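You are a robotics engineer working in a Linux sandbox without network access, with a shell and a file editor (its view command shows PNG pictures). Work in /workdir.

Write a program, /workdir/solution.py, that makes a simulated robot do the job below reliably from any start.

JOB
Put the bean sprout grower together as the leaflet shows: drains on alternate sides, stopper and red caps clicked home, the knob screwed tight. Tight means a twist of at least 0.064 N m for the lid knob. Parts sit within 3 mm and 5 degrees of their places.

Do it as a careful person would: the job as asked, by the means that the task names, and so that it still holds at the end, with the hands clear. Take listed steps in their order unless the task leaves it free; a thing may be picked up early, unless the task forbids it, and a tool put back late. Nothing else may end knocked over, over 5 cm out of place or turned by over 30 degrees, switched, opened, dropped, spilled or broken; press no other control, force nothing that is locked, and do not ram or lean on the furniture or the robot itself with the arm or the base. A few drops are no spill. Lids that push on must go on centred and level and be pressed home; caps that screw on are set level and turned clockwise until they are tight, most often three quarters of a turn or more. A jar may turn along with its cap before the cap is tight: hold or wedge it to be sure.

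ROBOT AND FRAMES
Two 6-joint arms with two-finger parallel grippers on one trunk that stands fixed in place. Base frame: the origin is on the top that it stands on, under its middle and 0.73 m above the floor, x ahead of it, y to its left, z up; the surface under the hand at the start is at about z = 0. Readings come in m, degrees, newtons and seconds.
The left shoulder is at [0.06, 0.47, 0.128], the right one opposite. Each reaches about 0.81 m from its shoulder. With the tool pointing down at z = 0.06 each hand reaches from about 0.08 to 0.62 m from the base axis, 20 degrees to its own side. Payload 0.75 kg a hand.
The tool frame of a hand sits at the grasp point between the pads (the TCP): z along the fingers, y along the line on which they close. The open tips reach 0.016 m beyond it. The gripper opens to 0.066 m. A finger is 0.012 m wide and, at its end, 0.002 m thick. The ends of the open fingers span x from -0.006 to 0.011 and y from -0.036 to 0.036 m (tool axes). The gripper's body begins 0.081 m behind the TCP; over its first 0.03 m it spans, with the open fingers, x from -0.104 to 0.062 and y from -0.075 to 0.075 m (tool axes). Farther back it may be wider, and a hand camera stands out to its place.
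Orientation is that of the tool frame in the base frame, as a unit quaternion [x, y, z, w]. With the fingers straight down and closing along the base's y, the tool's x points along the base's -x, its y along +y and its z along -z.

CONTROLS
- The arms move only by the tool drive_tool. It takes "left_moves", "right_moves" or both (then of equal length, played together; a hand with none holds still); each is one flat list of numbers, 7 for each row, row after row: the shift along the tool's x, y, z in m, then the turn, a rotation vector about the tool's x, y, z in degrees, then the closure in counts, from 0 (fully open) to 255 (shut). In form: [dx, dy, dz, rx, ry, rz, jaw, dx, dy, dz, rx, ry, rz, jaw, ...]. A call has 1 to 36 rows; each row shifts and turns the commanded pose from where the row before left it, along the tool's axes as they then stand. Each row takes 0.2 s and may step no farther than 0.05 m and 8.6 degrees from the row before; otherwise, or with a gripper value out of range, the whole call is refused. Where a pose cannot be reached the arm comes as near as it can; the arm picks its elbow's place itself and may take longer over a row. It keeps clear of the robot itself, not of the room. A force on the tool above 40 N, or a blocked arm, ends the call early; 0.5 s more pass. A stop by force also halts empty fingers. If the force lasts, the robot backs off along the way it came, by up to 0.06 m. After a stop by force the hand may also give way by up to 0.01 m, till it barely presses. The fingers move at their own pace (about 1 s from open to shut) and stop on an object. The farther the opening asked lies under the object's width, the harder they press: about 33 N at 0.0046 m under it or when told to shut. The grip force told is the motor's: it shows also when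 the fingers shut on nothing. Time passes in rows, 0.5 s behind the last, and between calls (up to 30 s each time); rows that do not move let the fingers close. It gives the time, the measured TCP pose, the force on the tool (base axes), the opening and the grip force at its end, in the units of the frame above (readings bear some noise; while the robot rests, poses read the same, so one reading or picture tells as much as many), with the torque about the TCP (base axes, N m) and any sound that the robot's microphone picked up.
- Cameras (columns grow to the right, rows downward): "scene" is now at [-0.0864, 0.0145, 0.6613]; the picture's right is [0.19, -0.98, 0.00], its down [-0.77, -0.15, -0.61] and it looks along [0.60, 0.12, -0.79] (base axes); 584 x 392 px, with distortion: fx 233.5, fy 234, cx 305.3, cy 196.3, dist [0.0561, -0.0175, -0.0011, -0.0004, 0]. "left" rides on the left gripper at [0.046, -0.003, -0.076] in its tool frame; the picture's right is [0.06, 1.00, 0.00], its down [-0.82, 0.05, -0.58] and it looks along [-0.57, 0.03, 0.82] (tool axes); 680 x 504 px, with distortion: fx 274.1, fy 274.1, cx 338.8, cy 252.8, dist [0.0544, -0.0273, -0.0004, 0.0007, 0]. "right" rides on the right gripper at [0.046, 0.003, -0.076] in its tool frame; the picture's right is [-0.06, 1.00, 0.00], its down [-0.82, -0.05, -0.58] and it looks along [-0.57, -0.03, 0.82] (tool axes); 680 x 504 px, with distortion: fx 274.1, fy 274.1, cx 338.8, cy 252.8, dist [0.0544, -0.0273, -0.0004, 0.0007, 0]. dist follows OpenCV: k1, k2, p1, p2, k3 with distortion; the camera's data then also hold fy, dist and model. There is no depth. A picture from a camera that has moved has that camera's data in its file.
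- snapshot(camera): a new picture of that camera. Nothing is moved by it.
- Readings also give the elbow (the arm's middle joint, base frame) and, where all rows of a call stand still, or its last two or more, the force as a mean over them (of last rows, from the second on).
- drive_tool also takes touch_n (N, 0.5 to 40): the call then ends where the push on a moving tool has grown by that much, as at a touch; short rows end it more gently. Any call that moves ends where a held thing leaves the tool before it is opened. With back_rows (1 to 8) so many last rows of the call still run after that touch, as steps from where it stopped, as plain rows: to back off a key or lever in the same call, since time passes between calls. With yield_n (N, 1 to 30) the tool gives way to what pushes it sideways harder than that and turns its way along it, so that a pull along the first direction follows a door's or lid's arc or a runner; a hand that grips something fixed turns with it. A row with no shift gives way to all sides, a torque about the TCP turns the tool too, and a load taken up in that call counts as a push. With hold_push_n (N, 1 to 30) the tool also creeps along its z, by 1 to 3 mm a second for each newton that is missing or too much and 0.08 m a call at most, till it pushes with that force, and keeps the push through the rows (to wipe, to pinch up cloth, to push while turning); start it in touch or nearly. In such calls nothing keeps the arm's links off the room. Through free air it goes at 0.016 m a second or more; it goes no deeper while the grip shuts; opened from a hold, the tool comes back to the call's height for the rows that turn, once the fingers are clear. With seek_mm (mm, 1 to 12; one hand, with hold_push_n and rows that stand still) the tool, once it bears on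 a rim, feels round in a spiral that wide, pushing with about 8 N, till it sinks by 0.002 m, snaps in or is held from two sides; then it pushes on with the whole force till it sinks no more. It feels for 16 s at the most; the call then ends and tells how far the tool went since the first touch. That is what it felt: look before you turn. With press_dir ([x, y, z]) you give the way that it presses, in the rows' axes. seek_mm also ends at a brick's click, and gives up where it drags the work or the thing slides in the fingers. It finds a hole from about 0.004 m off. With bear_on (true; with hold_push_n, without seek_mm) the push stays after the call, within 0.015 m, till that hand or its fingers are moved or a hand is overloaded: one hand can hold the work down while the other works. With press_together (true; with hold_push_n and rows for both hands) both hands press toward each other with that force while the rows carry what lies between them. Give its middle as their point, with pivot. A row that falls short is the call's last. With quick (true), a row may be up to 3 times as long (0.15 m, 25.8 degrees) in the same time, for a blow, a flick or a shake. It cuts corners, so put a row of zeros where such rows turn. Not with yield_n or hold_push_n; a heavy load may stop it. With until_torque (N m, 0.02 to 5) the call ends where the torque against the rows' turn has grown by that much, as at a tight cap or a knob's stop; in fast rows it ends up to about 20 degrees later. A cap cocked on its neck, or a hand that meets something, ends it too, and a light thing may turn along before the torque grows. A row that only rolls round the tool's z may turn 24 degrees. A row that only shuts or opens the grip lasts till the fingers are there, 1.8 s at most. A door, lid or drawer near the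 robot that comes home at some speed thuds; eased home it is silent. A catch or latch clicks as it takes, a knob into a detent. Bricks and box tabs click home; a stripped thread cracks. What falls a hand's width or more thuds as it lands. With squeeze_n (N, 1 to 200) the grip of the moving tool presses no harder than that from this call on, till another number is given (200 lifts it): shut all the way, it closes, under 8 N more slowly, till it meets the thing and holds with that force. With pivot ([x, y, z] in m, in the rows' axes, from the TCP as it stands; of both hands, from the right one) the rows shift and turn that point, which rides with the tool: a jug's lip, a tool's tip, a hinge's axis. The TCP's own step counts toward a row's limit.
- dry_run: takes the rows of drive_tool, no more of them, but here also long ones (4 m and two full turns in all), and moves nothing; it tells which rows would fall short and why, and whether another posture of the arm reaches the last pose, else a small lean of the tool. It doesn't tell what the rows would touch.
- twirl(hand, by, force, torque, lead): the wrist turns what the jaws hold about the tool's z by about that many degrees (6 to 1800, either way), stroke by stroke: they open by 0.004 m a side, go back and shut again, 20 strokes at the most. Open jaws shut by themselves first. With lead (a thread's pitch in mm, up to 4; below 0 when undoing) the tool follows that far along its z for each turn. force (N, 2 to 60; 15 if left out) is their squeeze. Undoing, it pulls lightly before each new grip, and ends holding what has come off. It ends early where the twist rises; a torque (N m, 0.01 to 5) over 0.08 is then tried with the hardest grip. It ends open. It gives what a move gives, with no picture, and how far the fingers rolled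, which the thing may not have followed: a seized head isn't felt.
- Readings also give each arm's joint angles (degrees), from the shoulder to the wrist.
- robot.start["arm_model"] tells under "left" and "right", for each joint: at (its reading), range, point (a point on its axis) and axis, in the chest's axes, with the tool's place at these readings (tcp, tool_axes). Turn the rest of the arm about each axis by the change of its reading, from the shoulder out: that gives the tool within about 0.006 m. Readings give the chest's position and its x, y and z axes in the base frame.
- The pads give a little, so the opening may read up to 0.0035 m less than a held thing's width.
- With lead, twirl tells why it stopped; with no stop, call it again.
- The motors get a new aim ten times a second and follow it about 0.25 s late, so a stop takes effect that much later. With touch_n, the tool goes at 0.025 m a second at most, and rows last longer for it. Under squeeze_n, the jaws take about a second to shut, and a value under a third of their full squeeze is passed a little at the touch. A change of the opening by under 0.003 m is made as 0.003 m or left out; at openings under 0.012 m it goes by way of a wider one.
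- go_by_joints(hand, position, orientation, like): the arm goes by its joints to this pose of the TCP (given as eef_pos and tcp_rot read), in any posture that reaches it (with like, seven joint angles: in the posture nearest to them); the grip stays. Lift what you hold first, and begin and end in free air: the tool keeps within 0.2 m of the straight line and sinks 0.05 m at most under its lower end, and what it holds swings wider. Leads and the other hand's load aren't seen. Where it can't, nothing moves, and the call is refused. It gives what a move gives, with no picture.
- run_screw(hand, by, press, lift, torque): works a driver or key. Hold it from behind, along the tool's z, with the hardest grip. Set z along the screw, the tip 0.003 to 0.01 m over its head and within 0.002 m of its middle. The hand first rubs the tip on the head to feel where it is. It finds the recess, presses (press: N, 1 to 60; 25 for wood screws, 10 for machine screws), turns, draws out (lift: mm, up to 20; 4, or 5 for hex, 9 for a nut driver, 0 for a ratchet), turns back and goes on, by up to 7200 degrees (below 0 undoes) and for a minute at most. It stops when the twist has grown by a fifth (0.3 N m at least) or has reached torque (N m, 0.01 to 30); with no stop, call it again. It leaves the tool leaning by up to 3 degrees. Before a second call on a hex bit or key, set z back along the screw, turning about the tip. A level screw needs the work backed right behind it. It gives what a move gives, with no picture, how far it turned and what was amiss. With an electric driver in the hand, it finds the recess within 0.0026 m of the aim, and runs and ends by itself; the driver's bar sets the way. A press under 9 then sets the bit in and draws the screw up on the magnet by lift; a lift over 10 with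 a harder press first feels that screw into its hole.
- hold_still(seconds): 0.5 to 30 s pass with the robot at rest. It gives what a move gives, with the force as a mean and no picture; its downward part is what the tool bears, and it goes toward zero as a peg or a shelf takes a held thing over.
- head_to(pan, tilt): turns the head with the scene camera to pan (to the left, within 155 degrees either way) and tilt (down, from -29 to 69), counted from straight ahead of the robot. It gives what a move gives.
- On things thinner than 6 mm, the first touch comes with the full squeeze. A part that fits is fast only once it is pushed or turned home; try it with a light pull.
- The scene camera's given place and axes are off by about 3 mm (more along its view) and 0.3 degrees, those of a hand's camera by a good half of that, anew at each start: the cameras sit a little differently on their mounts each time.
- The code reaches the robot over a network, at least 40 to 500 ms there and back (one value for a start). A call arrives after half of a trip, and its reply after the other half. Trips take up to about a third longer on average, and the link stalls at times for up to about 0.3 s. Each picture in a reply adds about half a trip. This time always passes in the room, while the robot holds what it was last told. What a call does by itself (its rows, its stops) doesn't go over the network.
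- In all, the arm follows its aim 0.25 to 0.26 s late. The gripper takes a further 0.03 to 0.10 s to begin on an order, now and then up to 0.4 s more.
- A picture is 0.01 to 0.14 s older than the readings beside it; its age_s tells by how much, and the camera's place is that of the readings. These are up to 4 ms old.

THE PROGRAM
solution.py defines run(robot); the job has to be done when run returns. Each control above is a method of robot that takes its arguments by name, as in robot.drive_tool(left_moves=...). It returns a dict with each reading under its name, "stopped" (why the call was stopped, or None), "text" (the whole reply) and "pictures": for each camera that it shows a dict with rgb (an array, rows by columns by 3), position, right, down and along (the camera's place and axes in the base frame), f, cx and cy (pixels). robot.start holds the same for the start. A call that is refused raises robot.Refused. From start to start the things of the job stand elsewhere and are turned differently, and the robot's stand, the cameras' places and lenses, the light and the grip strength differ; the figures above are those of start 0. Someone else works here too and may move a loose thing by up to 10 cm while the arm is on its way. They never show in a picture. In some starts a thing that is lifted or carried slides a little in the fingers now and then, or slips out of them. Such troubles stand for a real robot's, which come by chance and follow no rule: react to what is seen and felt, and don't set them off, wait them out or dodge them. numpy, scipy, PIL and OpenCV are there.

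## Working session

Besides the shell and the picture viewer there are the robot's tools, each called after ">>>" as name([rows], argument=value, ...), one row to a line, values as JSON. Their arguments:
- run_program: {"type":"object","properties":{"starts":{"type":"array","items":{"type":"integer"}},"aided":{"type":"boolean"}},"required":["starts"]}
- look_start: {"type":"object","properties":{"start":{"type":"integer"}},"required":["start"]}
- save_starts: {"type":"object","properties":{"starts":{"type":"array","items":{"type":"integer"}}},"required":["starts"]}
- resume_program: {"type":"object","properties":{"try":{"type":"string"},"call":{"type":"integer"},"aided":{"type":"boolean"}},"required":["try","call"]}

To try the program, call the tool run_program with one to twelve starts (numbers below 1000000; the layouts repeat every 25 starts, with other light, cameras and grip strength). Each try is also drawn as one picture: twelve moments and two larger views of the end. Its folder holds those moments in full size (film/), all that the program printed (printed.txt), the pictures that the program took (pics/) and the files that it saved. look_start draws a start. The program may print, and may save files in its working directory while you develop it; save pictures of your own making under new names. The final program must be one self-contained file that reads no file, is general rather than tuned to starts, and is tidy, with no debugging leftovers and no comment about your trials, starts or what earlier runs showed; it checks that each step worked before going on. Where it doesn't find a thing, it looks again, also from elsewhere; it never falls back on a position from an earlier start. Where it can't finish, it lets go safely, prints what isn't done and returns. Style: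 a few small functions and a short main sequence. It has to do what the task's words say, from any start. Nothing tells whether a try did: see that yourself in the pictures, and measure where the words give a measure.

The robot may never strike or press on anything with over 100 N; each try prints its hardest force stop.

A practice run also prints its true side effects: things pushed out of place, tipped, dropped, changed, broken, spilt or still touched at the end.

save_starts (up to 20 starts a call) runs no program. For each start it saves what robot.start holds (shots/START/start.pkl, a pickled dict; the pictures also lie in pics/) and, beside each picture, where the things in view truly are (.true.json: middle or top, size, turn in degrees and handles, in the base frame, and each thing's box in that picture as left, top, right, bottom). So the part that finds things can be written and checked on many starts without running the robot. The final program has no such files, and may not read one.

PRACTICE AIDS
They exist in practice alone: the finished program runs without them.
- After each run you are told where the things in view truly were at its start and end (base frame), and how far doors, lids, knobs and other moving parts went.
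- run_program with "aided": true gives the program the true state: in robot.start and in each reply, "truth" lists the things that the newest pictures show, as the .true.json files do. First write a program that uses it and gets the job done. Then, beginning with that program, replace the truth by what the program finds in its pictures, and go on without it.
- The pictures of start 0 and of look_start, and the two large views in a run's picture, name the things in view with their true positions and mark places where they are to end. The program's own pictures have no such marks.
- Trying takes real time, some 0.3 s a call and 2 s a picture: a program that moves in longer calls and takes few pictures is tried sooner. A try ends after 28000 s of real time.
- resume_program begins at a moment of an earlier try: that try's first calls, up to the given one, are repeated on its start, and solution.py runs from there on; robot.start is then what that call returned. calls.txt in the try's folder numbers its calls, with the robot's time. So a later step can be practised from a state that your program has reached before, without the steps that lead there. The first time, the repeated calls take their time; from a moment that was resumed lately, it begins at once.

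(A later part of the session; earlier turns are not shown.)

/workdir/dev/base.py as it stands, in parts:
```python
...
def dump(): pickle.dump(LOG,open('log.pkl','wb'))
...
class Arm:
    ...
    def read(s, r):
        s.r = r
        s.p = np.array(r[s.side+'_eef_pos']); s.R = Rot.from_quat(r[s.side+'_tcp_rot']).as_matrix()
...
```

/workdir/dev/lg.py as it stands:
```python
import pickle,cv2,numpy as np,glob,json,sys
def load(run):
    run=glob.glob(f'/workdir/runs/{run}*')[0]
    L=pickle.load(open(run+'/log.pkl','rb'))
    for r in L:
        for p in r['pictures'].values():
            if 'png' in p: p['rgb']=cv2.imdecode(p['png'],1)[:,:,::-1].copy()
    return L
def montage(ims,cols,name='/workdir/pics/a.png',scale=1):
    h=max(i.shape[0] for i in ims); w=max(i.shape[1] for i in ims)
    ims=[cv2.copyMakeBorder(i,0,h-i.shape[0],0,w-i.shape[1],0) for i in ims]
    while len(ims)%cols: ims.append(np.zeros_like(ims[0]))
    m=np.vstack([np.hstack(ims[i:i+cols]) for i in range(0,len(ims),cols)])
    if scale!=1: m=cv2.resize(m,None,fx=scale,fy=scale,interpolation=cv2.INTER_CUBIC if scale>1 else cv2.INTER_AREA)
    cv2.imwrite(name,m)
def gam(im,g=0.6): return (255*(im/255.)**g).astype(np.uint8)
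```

View /workdir/pics/c.png

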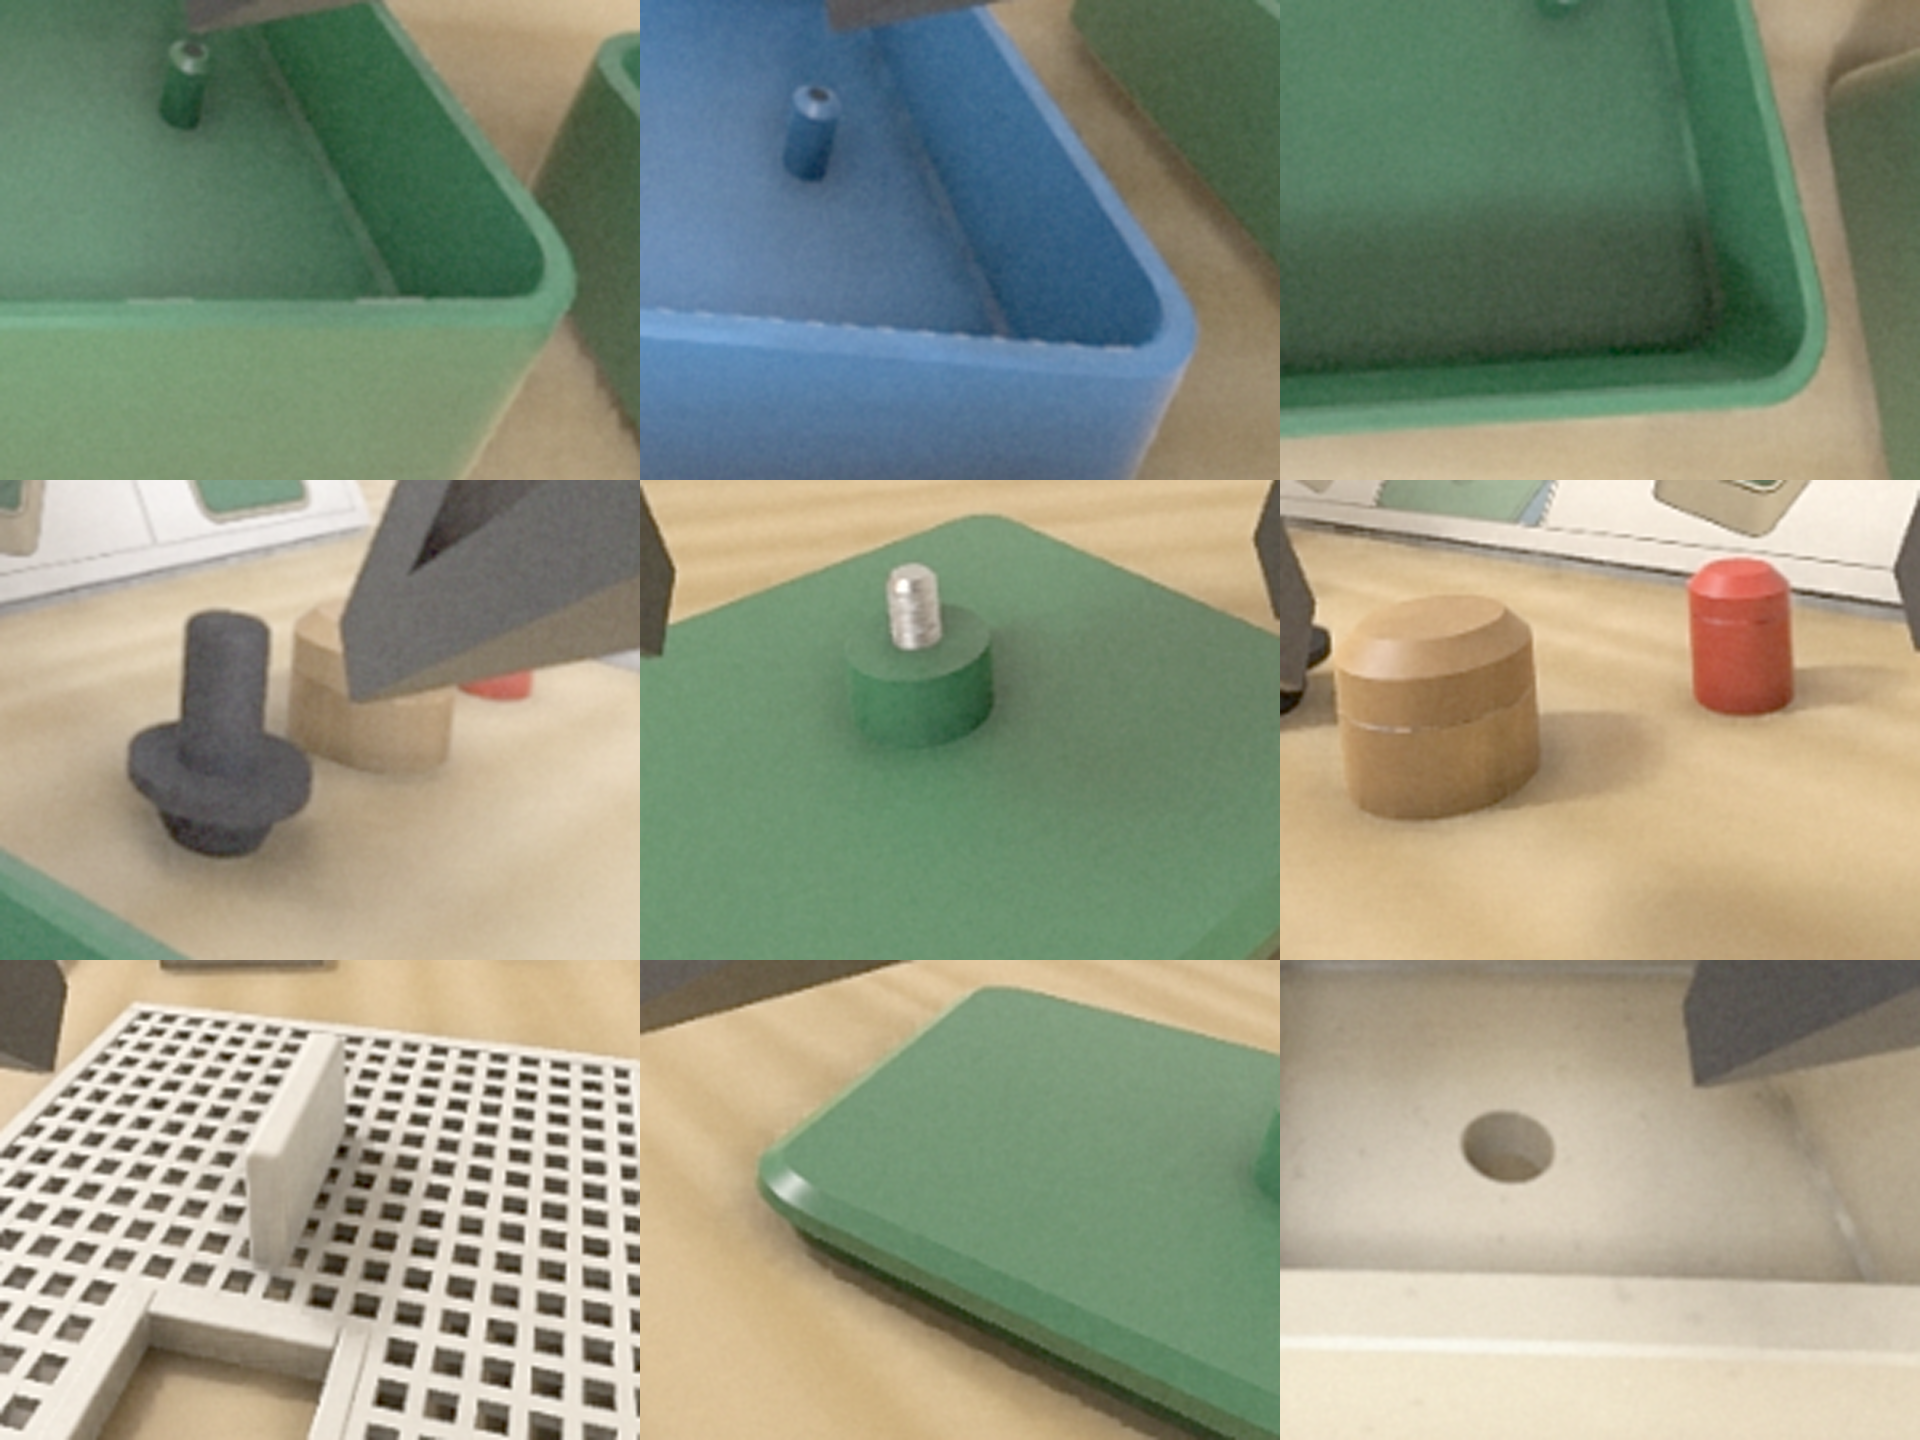

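View /workdir/pics/fleft.png

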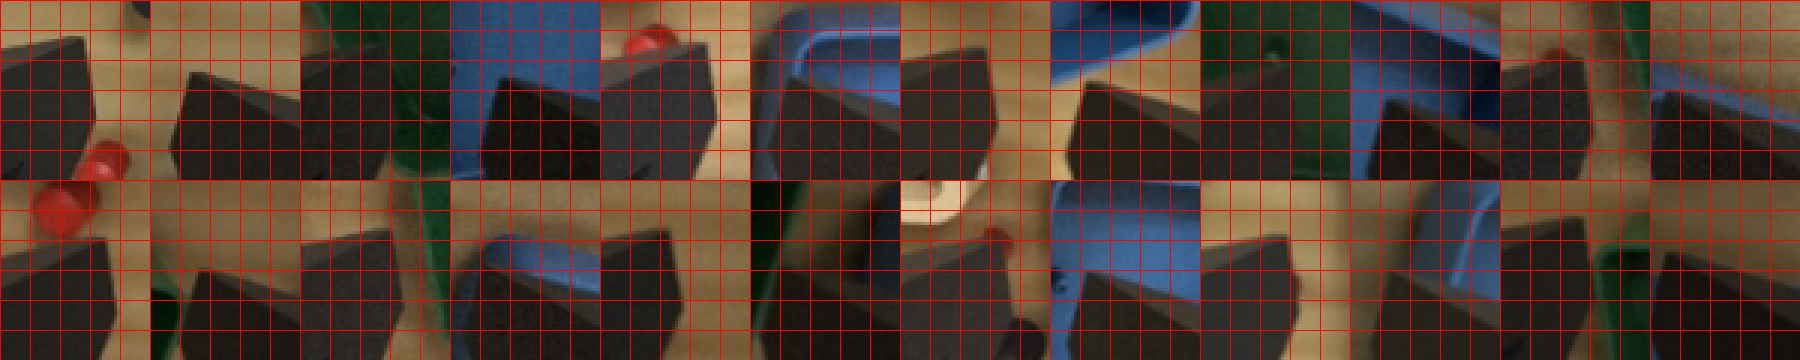

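```bash
cd /workdir/dev; cat > geo.py <<'EOF'
from lg import *
from scipy.spatial.transform import Rotation as Rot
from scipy.optimize import least_squares
from scipy.ndimage import map_coordinates
def T4(R=np.eye(3),p=(0,0,0)):
    T=np.eye(4);T[:3,:3]=R;T[:3,3]=p;return T
def rz(d): return Rot.from_euler('z', d, degrees=True).as_matrix()
def tw(x): return T4(Rot.from_rotvec(x[3:6]).as_matrix(),x[:3])
def ap(T,P): return P@T[:3,:3].T+T[:3,3]
inv=np.linalg.inv
class Pic:
    def __init__(s,p):
        s.p=p; s.rgb=p['rgb']; R=np.array([p['right'],p['down'],p['along']]).T
        s.T=T4(Rot.from_matrix(R).as_matrix(),p['position'])
        s.g=cv2.GaussianBlur(np.sqrt(s.rgb.astype(np.float32)/255+0.01),(0,0),0.7)
    def proj(s,Pc):
        z=np.maximum(Pc[...,2],1e-3); x=Pc[...,0]/z;y=Pc[...,1]/z;k1,k2,p1,p2,_=s.p['dist'];r=np.minimum(x*x+y*y,2.6);d=1+k1*r+k2*r*r
        return np.stack([s.p['f']*(x*d+2*p1*x*y+p2*(r+2*x*x))+s.p['cx'],s.p['fy']*(y*d+p1*(r+2*y*y)+2*p2*x*y)+s.p['cy']],-1)
    def ray(s,uv):
        K=np.array([[s.p['f'],0,s.p['cx']],[0,s.p['fy'],s.p['cy']],[0,0,1]])
        n=cv2.undistortPointsIter(np.array(uv,float).reshape(-1,1,2),K,np.array(s.p['dist']),None,None,(3,30,1e-9))[:,0]
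        return np.c_[n,np.ones(len(n))]
    def samp(s,uv,img=None):
        img=s.g if img is None else img
        return cv2.remap(img,uv[...,0].astype(np.float32),uv[...,1].astype(np.float32),cv2.INTER_LINEAR,borderMode=cv2.BORDER_REPLICATE)
def rsq(h,r,z,n=14,m=3):
    P=[];N=[]
    for k in range(4):
        t=(np.arange(n)+.5)/n*2-1; a=(np.arange(m)+.5)/max(m,1)*np.pi/2
        p=np.r_[np.c_[np.full(n,h),t*(h-r)],np.c_[h-r+r*np.cos(a),h-r+r*np.sin(a)]]; nn=np.r_[np.tile([1.,0],(n,1)),np.c_[np.cos(a),np.sin(a)]]
        R=rz(90*k)[:2,:2];P.append(p@R.T);N.append(nn@R.T)
    P=np.vstack(P);N=np.vstack(N)
    return np.c_[P,np.full(len(P),z)],np.c_[N,np.zeros(len(N))]
def tang(N): return np.c_[-N[:,1],N[:,0],np.zeros(len(N))]
def search(pic,Tco,P,Tn,rng):
    uv=pic.proj(ap(Tco,P)); t=pic.proj(ap(Tco,P+1e-4*Tn))-uv; t/=np.linalg.norm(t,axis=1,keepdims=True)+1e-12; n=np.c_[t[:,1],-t[:,0]]
    d=np.arange(-rng-1,rng+1.01,0.5)
    S=sum(pic.samp(uv[:,None]+d[None,:,None]*n[:,None]+k*t[:,None]) for k in(-2,-1,0,1,2))/5
    G=np.linalg.norm(S[:,2:]-S[:,:-2],axis=2); dd=d[1:-1]
    k=np.argmax(G[:,1:-1]*np.exp(-0.5*(dd[1:-1]/rng)**2),1)+1; i=np.arange(len(k))
    a,b,c=G[i,k-1],G[i,k],G[i,k+1]; off=dd[k]+0.25*np.clip((a-c)/(a-2*b+c-1e-9),-2,2)
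    h,w=pic.rgb.shape[:2]
    ok=(b>=a)&(b>=c)&(b>0.012)&(uv[:,0]>3)&(uv[:,0]<w-4)&(uv[:,1]>3)&(uv[:,1]<h-4)&(ap(Tco,P)[:,2]>0.02)
    near=pic.samp(uv[:,None]+np.array([-3,0,3])[None,:,None]*n[:,None]); 
    ok&=~((near.max(2)<0.52)&(np.ptp(near,axis=2)<0.07)).any(1)
    return uv+off[:,None]*n,n,ok,b
def fit(pic,Tco,model,rngs=(8,5,3,2,2)):
    for rng in rngs:
        P,Tn=model(inv(Tco)[:3,3]); q,n,ok,b=search(pic,Tco,P,Tn,rng)
        if ok.sum()<15: return Tco,0,9
        f=lambda x: ((pic.proj(ap(Tco@tw(x),P[ok]))-q[ok])*n[ok]).sum(1)
        r=least_squares(f,np.zeros(6),loss='cauchy',f_scale=rng/5,x_scale=[1e-3]*3+[1e-2]*3); Tco=Tco@tw(r.x)
    return Tco,(abs(r.fun)<0.7).sum()/len(P),np.median(abs(r.fun))
def coarse(pic,Tco,model,R=40):
    P,Tn=model(inv(Tco)[:3,3]); g=cv2.GaussianBlur(pic.g,(0,0),2); gx=cv2.Sobel(g,-1,1,0)/8; gy=cv2.Sobel(g,-1,0,1)/8
    best=(-1,None); a=np.radians(np.arange(-7,7.1,0.6)); A=np.array(np.meshgrid(a,a)).reshape(2,-1).T
    Rs=Rot.from_rotvec(np.c_[A,np.zeros(len(A))]).as_matrix()
    for yaw in(-6,-4,-2,0,2,4,6):
      for s in(0.94,0.97,1,1.03,1.06):
        T=Tco@T4(rz(yaw)); T[:3,3]*=s
        Pc=ap(T,P); uv=pic.proj(Pc); t=pic.proj(ap(T,P+1e-4*Tn))-uv; t/=np.linalg.norm(t,axis=1,keepdims=True)
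        U=pic.proj(np.einsum('kij,nj->kni',Rs,Pc))
        sc=np.minimum(np.linalg.norm(pic.samp(U,gx)*t[None,:,1:2]-pic.samp(U,gy)*t[None,:,0:1],axis=2),0.03).mean(1)
        k=sc.argmax()
        if sc[k]>best[0]: best=(sc[k],T4(Rs[k])@T)
    return best[1]
def draw(pic,items,scale=2,g=0.7):
    im=cv2.resize(gam(pic.rgb[:,:,::-1],g),None,fx=scale,fy=scale,interpolation=cv2.INTER_CUBIC)
    for T,P in items:
        for u in pic.proj(ap(T,P)):
            if abs(u).max()<3000: cv2.circle(im,tuple(np.round(((u+.5)*scale-.5)*8).astype(int).tolist()),8,(255,0,255),-1,cv2.LINE_AA,3)
    return im
def shell(ho,ro,hi,ri,zt,zb,ch):
    def m(c):
        P,N=rsq(ho,ro,zt); face=((c-P)*N).sum(1)>0
        A=P-ch*np.array([0,0,1.]); A[~face]+=0
        Pi,Ni=rsq(hi,ri,zt); Pb,Nb=rsq(ho,ro,zb); v=((c-Pb)*Nb).sum(1)>0.02
        return np.r_[A[~face],Pi,Pb[v]],tang(np.r_[N[~face],Ni,Nb[v]])
    return m
EOF
cat > t1.py <<'EOF'
from geo import *
L=load('005'); tr=L[0]['truth']
ims=[]
for i,name,xy in [(3,'t',(.255,.33)),(5,'t',(.255,.33)),(7,'t',(.255,.33)),(9,'t',(.255,.33)),(11,'t',(.255,.33)),(13,'t',(.42,.341)),(15,'t',(.42,.341)),(17,'t',(.42,.341)),(20,'b',(.257,0)),(22,'b',(.257,0)),(24,'b',(.257,0))]:
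    pic=Pic(L[i]['pictures']['left']); t=min(tr,key=lambda t:np.hypot(t['centre'][0]-xy[0],t['centre'][1]-xy[1]))
    Tw=T4(rz(t['yaw']),[*t['centre'][:2],0]); 
    m=shell(.062,.012,.0585,.009,.044,.004,0.0005) if name=='t' else shell(.068,.014,.0585,.008,.055,.001,0.0005)
    T=coarse(pic,inv(pic.T)@Tw,m); T,q,e=fit(pic,T,m)
    Tc=Tw@inv(T); E=Tc@inv(pic.T); tcp=np.array(L[i]['left_eef_pos'])
    print(i,round(q,2),round(e,2),'rot',np.round(Rot.from_matrix(E[:3,:3]).as_rotvec(degrees=True),1),'tcp err',np.round((ap(E,tcp)-tcp)*1000,1),L[i]['left_joint angles'])
    ims.append(draw(pic,[(T,m(inv(T)[:3,3])[0])])[:600,200:1100])
montage([ims[k] for k in (0,3,7,8,9,10)],2)
EOF
python3 t1.py
```

```text
Traceback (most recent call last):
  File "/workdir/dev/t1.py", line 9, in <module>
    Tc=Tw@inv(T); E=Tc@inv(pic.T); tcp=np.array(L[i]['left_eef_pos'])
                                                ~~~~^^^^^^^^^^^^^^^^
KeyError: 'left_eef_pos'
```

View /workdir/pics/a.png

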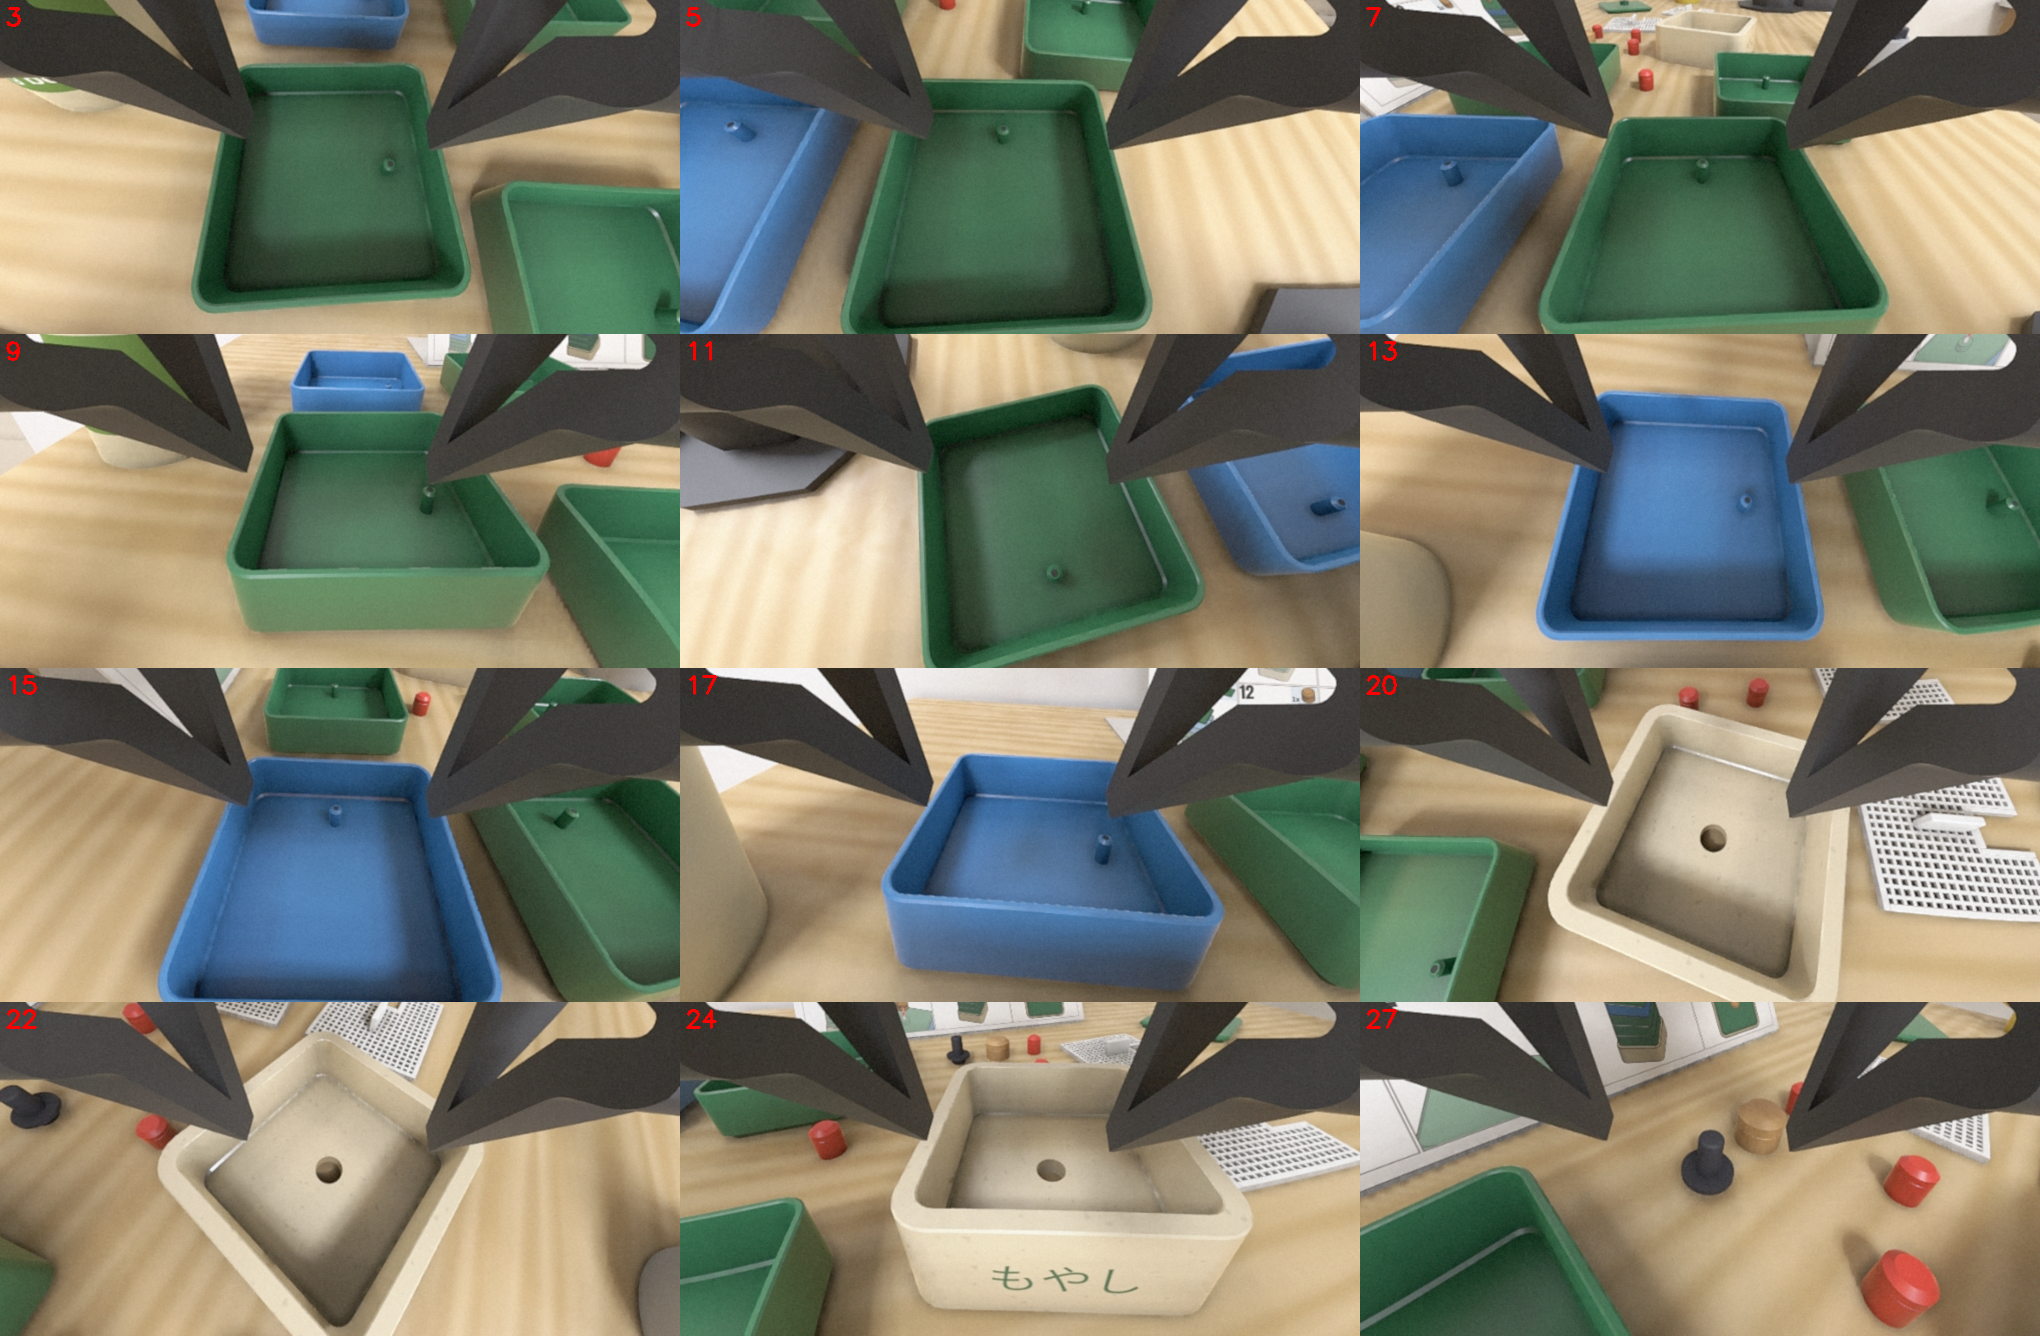

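```bash
cd /workdir/dev; sed -i "s/L\[i\]\['left_eef_pos'\]/L[i-1]['left_eef_pos']/; s/L\[i\]\['left_joint angles'\]/L[i-1]['left_joint angles']/; s/for k in (0,3,7,8,9,10)/for k in (0,7,8,10)/" t1.py; time python3 t1.py
```

```text
3 0.51 0.14 rot [-3.1  3.9 -0.9] tcp err [-4.8  0.4  4.8] [35.4, -16.9, 0.0, 131.0, 0.2, 65.9, 35.1]
5 0.46 0.2 rot [-4.1  3.4 -0.6] tcp err [-6.   4.   4.5] [35.8, -17.1, 0.0, 131.6, 0.2, 65.5, -53.8]
7 0.44 0.27 rot [-5.4  0.3 -1.2] tcp err [ 4.4 -3.8  6.8] [6.0, -23.7, 0.0, 142.6, 28.6, 61.2, -98.4]
9 0.48 0.25 rot [2.8 5.8 1.6] tcp err [-5.4  7.5  2.7] [69.2, -34.2, 0.0, 152.3, -34.5, 55.1, 87.7]
11 0.4 0.19 rot [-2.9  2.8 -1. ] tcp err [-4.9  0.4  4.1] [35.3, -18.1, 0.0, 132.8, 0.3, 64.8, 114.4]
13 0.53 0.18 rot [-3.7  2.9 -0.6] tcp err [-2.4 -0.4  4.2] [19.5, 8.5, 0.0, 102.9, 0.7, 68.7, 19.0]
15 0.47 0.17 rot [-3.9  2.3 -0.9] tcp err [-0.2 -0.5  5.8] [12.7, 7.0, 0.0, 106.4, 11.2, 65.1, -82.1]
17 0.49 0.15 rot [0.1 3.1 2.1] tcp err [ 0.1 11.5 -2.8] [33.1, -12.2, 0.0, 138.3, -38.4, 29.2, 63.3]
20 0.45 0.19 rot [ 0.2  5.3 -1.7] tcp err [0.5 6.3 7.4] [67.6, 31.9, 0.0, 64.7, -0.2, 83.5, 67.1]
22 0.45 0.08 rot [-0.5  5.3 -2.2] tcp err [-0.8  8.7  7.3] [67.6, 32.1, 0.0, 64.3, -0.2, 83.6, -2.4]
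24 0.47 0.19 rot [2.8 4.  0.8] tcp err [ 4.2 13.5  0.5] [82.4, 18.4, 0.0, 96.0, -32.1, 56.0, 78.1]
real	0m8.078s
user	0m7.931s
sys	0m0.343s
```

View /workdir/pics/a.png

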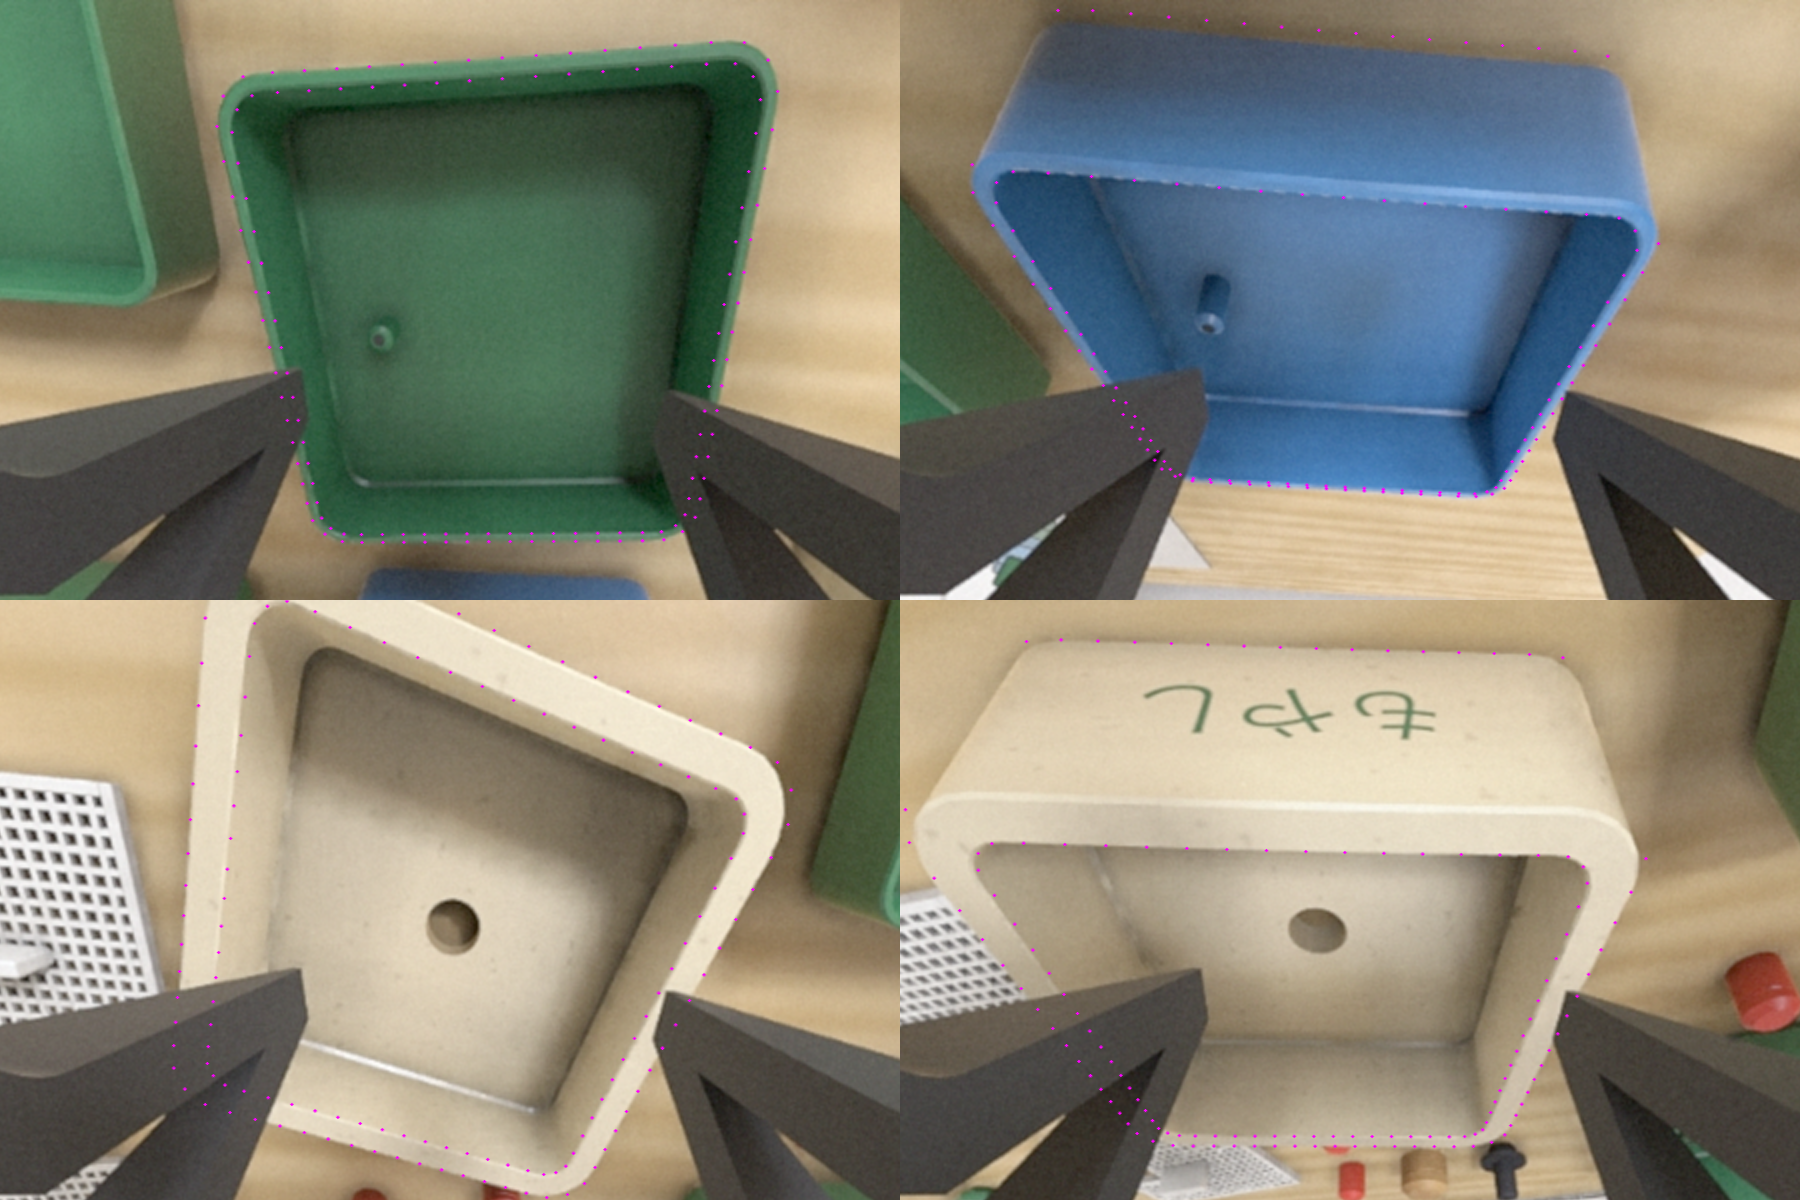

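```bash
cd /workdir/dev; cat >> geo.py <<'EOF'
def circ(r,z,c=(0,0),n=24):
    a=np.arange(n)*2*np.pi/n; N=np.c_[np.cos(a),np.sin(a),np.zeros(n)]
    return N*r+[c[0],c[1],z],N
def joint(pics,Ts,build,g0,rngs=(6,4,3,2,1.5,1.5),fixT=False):
    "build(g,c)-> P,Tn,mask ; g dict in mm"
    names=list(g0); g=np.array([g0[k] for k in names],float); Ts=list(Ts)
    for rng in rngs:
        obs=[]
        for pic,T in zip(pics,Ts):
            c=inv(T)[:3,3]; P,Tn,v=build(dict(zip(names,g/1000)),c); q,n,ok,b=search(pic,T,P,Tn,rng); obs.append((q,n,ok&v,c))
        def f(x):
            G=dict(zip(names,x[:len(g)]/1000)); out=[(x[:len(g)]-g)*0.05]
            for k,(pic,T,(q,n,ok,c)) in enumerate(zip(pics,Ts,obs)):
                P=build(G,c)[0]; d=x[len(g)+6*k:][:6]; out.append(((pic.proj(ap(T@tw(d*(0 if fixT else 1e-3)),P[ok]))-q[ok])*n[ok]).sum(1)); out.append(d*0.01)
            return np.concatenate(out)
        r=least_squares(f,np.r_[g,np.zeros(6*len(pics))],loss='cauchy',f_scale=rng/5,max_nfev=8)
        g=r.x[:len(g)]; Ts=[T@tw(r.x[len(g)+6*k:][:6]*(0 if fixT else 1e-3)) for k,T in enumerate(Ts)]
    print({k:round(float(v),2) for k,v in zip(names,g)},'med',np.median(abs(r.fun)).round(3),'inl',(abs(r.fun)<0.7).mean().round(2))
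    return dict(zip(names,g)),Ts
def cat(items): return np.vstack([i[0] for i in items]),np.vstack([i[1] for i in items]),np.concatenate([np.broadcast_to(i[2],len(i[0])) for i in items])
def through(c,P,z,h):
    t=(z-P[:,2])/(c[2]-P[:,2]); X=P+t[:,None]*(c-P); return abs(X[:,:2]).max(1)<h-0.003
def cylsil(c,r,z0,z1,ctr=(0,0),n=5):
    d=c[:2]-ctr; D=np.linalg.norm(d); a0=np.arctan2(d[1],d[0]); da=np.arccos(min(0.99,r/D))
    P=np.array([[ctr[0]+r*np.cos(a0+s*da),ctr[1]+r*np.sin(a0+s*da),z] for s in(-1,1) for z in np.linspace(z0,z1,n+2)[1:-1]])
    return P,np.tile([0,0,1.],(len(P),1)),D>r*1.2
def facing(c,P,N): return ((c-P)*N).sum(1)/np.linalg.norm(c-P,axis=1)
EOF
cat > t2.py <<'EOF'
from geo import *
L=load('005'); tr=L[0]['truth']
def init(lst,m,side='left'):
    pics=[];Ts=[];Tws=[]
    for i,xy in lst:
        pic=Pic(L[i]['pictures'][side]); t=min(tr,key=lambda t:np.hypot(t['centre'][0]-xy[0],t['centre'][1]-xy[1]))
        Tw=T4(rz(t['yaw']),[*t['centre'][:2],0]); T=coarse(pic,inv(pic.T)@Tw,m); T,q,e=fit(pic,T,m); pics.append(pic);Ts.append(T);Tws.append(Tw)
    return pics,Ts,Tws
def tray(g,c):
    P,N=rsq(.062,g['ro'],g['zo']); Pi,Ni=rsq(g['hi'],g['ri'],.044); Pb,Nb=rsq(.062,g['ro'],g['zb'])
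    Pp,Np=circ(g['pr'],g['zf'],(g['px'],0),16); Pt,Nt=circ(g['hr'],g['pz'],(g['px'],0),12); S=cylsil(c,g['pr'],g['zf'],g['pz']-.003,(g['px'],0))
    return cat([(P,tang(N),facing(c,P,N)<-0.05),(Pi,tang(Ni),True),(Pb,tang(Nb),facing(c,Pb,Nb)>0.1),(Pp,tang(Np),facing(c,Pp,Np)>0.15),(Pt,tang(Nt),True),S])
def basin(g,c):
    P,N=rsq(.068,g['ro'],g['zo']); Pi,Ni=rsq(g['hi'],g['ri'],.055); Pb,Nb=rsq(.068,g['ro'],g['zb']); Ph,Nh=circ(g['hr'],g['zf'])
    return cat([(P,tang(N),facing(c,P,N)<-0.05),(Pi,tang(Ni),True),(Pb,tang(Nb),facing(c,Pb,Nb)>0.1),(Ph,tang(Nh),True)])
out={}
lt=[(3,(.255,.33)),(5,(.255,.33)),(7,(.255,.33)),(9,(.255,.33)),(11,(.255,.33)),(13,(.42,.341)),(15,(.42,.341)),(17,(.42,.341))]
pics,Ts,Tws=init(lt,shell(.062,.012,.0585,.009,.044,.008,0.0005))
g,Ts=joint(pics,Ts,tray,dict(ro=12,zo=43.5,hi=59,ri=9,zb=8,pr=4,zf=8,px=38,pz=22,hr=1.7))
ims=[]
for (i,_),pic,T,Tw in zip(lt,pics,Ts,Tws):
    P,_,v=tray({k:x/1000 for k,x in g.items()},inv(T)[:3,3]); ims.append(draw(pic,[(T,P[v])])[:600,200:1100]); out[i]=Tw@inv(T)
lt=[(20,(.257,0)),(22,(.257,0)),(24,(.257,0))]
pics,Ts,Tws=init(lt,shell(.068,.017,.0585,.008,.055,.001,0.0005))
g,Ts=joint(pics,Ts,basin,dict(ro=17,zo=54.5,hi=58.5,ri=8,zb=1,hr=8,zf=12))
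for (i,_),pic,T,Tw in zip(lt,pics,Ts,Tws):
    P,_,v=basin({k:x/1000 for k,x in g.items()},inv(T)[:3,3]); ims.append(draw(pic,[(T,P[v])])[:600,200:1100]); out[i]=Tw@inv(T)
montage([ims[k] for k in (2,7,8,10)],2)
pickle.dump(out,open('camL.pkl','wb'))
EOF
time python3 t2.py
```

```text
{'ro': 12.28, 'zo': 44.1, 'hi': 59.11, 'ri': 9.45, 'zb': 7.38, 'pr': 3.94, 'zf': 8.75, 'px': 36.2, 'pz': 21.1, 'hr': 1.97} med 0.109 inl 0.98
{'ro': 17.88, 'zo': 55.76, 'hi': 59.47, 'ri': 8.97, 'zb': -0.11, 'hr': 8.94, 'zf': 12.67} med 0.106 inl 0.98
real	0m42.787s
user	0m47.295s
sys	0m0.336s
```

View /workdir/pics/a.png

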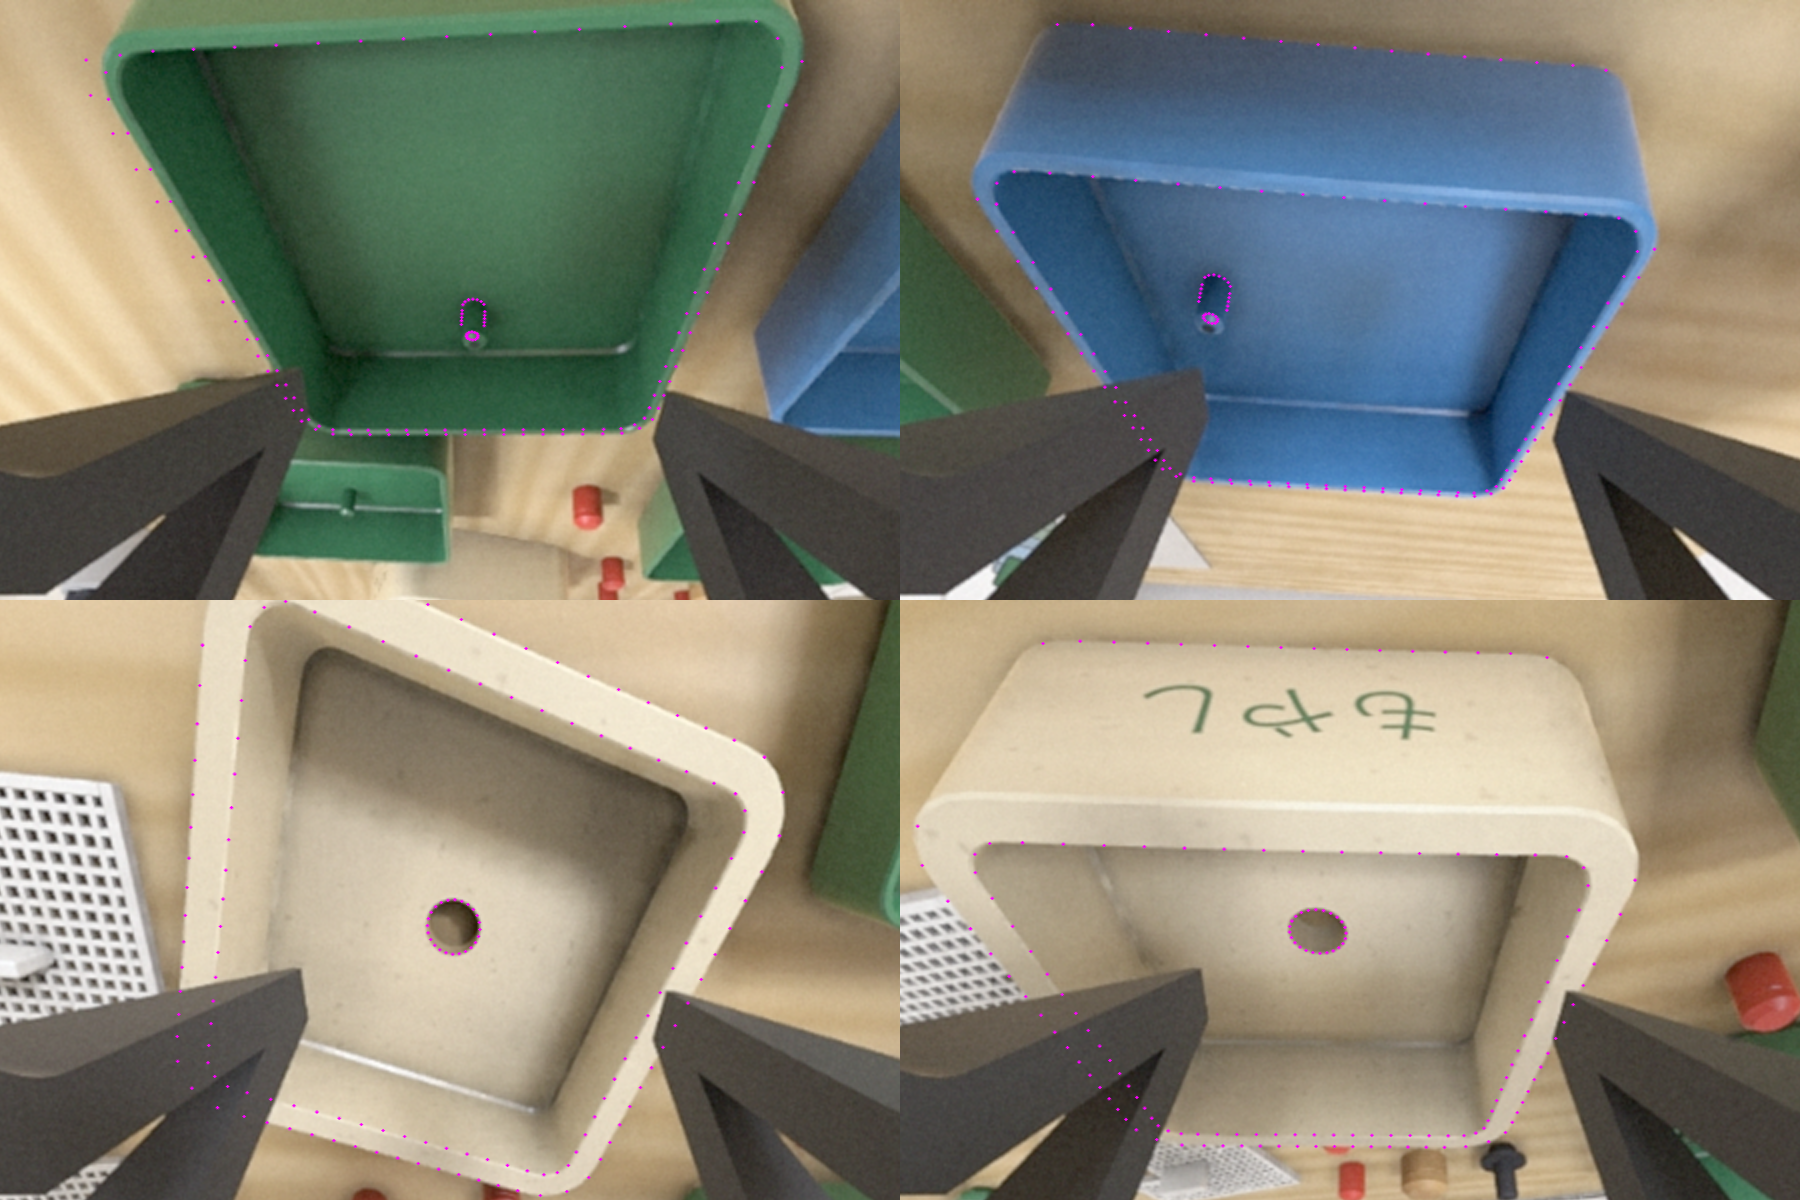

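```bash
cd /workdir/dev; cat > t3.py <<'EOF'
from geo import *
exec(open('t2.py').read().split('def tray')[0])
def poly(V,z,n=8):
    P=[];N=[]
    for a,b in zip(V,V[1:]+V[:1]):
        a=np.array(a);b=np.array(b);t=(np.arange(n)+.5)/n; d=(b-a)/np.linalg.norm(b-a)
        P.append(np.c_[a+t[:,None]*(b-a),np.full(n,z)]);N.append(np.tile([d[1],-d[0],0],(n,1)))
    return np.vstack(P),np.vstack(N)
def mesh(g,c):
    h=.056;V=[(h,-h),(h,-g['w']),(g['nx'],-g['w']),(g['nx'],g['w']),(h,g['w']),(h,h),(-h,h),(-h,-h)]
    P,N=poly(V,g['t']);Pb,Nb=poly(V,0);F=[(g['fx'],-g['fy']),(g['fx'],g['fy']),(-g['fx'],g['fy']),(-g['fx'],-g['fy'])]
    Pf,Nf=poly(F,.024,4)
    return cat([(P,tang(N),facing(c,P,N)<-0.05),(Pb,tang(Nb),facing(c,Pb,Nb)>0.1),(Pf,tang(Nf),facing(c,Pf,Nf)<-0.05)])
def wrap(b,g):
    def m(c):
        P,T,v=b({k:x/1000 for k,x in g.items()},c); return P[v],T[v]
    return m
out={};ims=[]
def do(lt,b,g0):
    pics,Ts,Tws=init(lt,wrap(b,g0),'right')
    g,Ts=joint(pics,Ts,b,g0,(4,3,2,1.5,1.5))
    for (i,_),pic,T,Tw in zip(lt,pics,Ts,Tws):
        ims.append(draw(pic,[(T,wrap(b,g)(inv(T)[:3,3])[0])])[:600,200:1100]); out[i]=Tw@inv(T)
do([(i,(.312,-.321)) for i in(38,40,42,44,46)],mesh,dict(w=14,nx=22,t=5,fx=17,fy=2.5))
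def lid(g,c):
    P,N=rsq(.062,.012,g['z1']);Pb,Nb=rsq(.062,.012,g['z0']);Pc,Nc=circ(g['br'],g['zt']);Pd,Nd=circ(g['br'],g['bz']);Ps,Ns=circ(g['sr']-.0012,.036,n=12);Pe,Ne=circ(g['sr'],g['bz'],n=12)
    return cat([(P,tang(N),facing(c,P,N)<-0.05),(Pb,tang(Nb),facing(c,Pb,Nb)>0.1),(Pc,tang(Nc),facing(c,Pc,Nc)>0.1),(Pd,tang(Nd),facing(c,Pd,Nd)>0.1),cylsil(c,g['br'],g['zt'],g['bz']),cylsil(c,g['sr'],g['bz'],.034),(Ps,tang(Ns),facing(c,Ps,Ns)<-0.1),(Pe,tang(Ne),facing(c,Pe,Ne)>0.1)])
do([(i,(.494,-.341)) for i in(48,50,52)],lid,dict(z1=10,z0=7,br=11,zt=12,bz=24,sr=4))
montage([ims[k] for k in (1,3,5,6)],2)
pickle.dump(out,open('camR.pkl','wb'))
EOF
time python3 t3.py
```

```text
{'w': 13.19, 'nx': 21.97, 't': 5.33, 'fx': 16.66, 'fy': 2.31} med 0.077 inl 0.97
{'z1': 9.98, 'z0': 5.94, 'br': 11.88, 'zt': 11.81, 'bz': 23.91, 'sr': 4.01} med 0.072 inl 0.98
real	0m10.574s
user	0m11.875s
sys	0m0.120s
```

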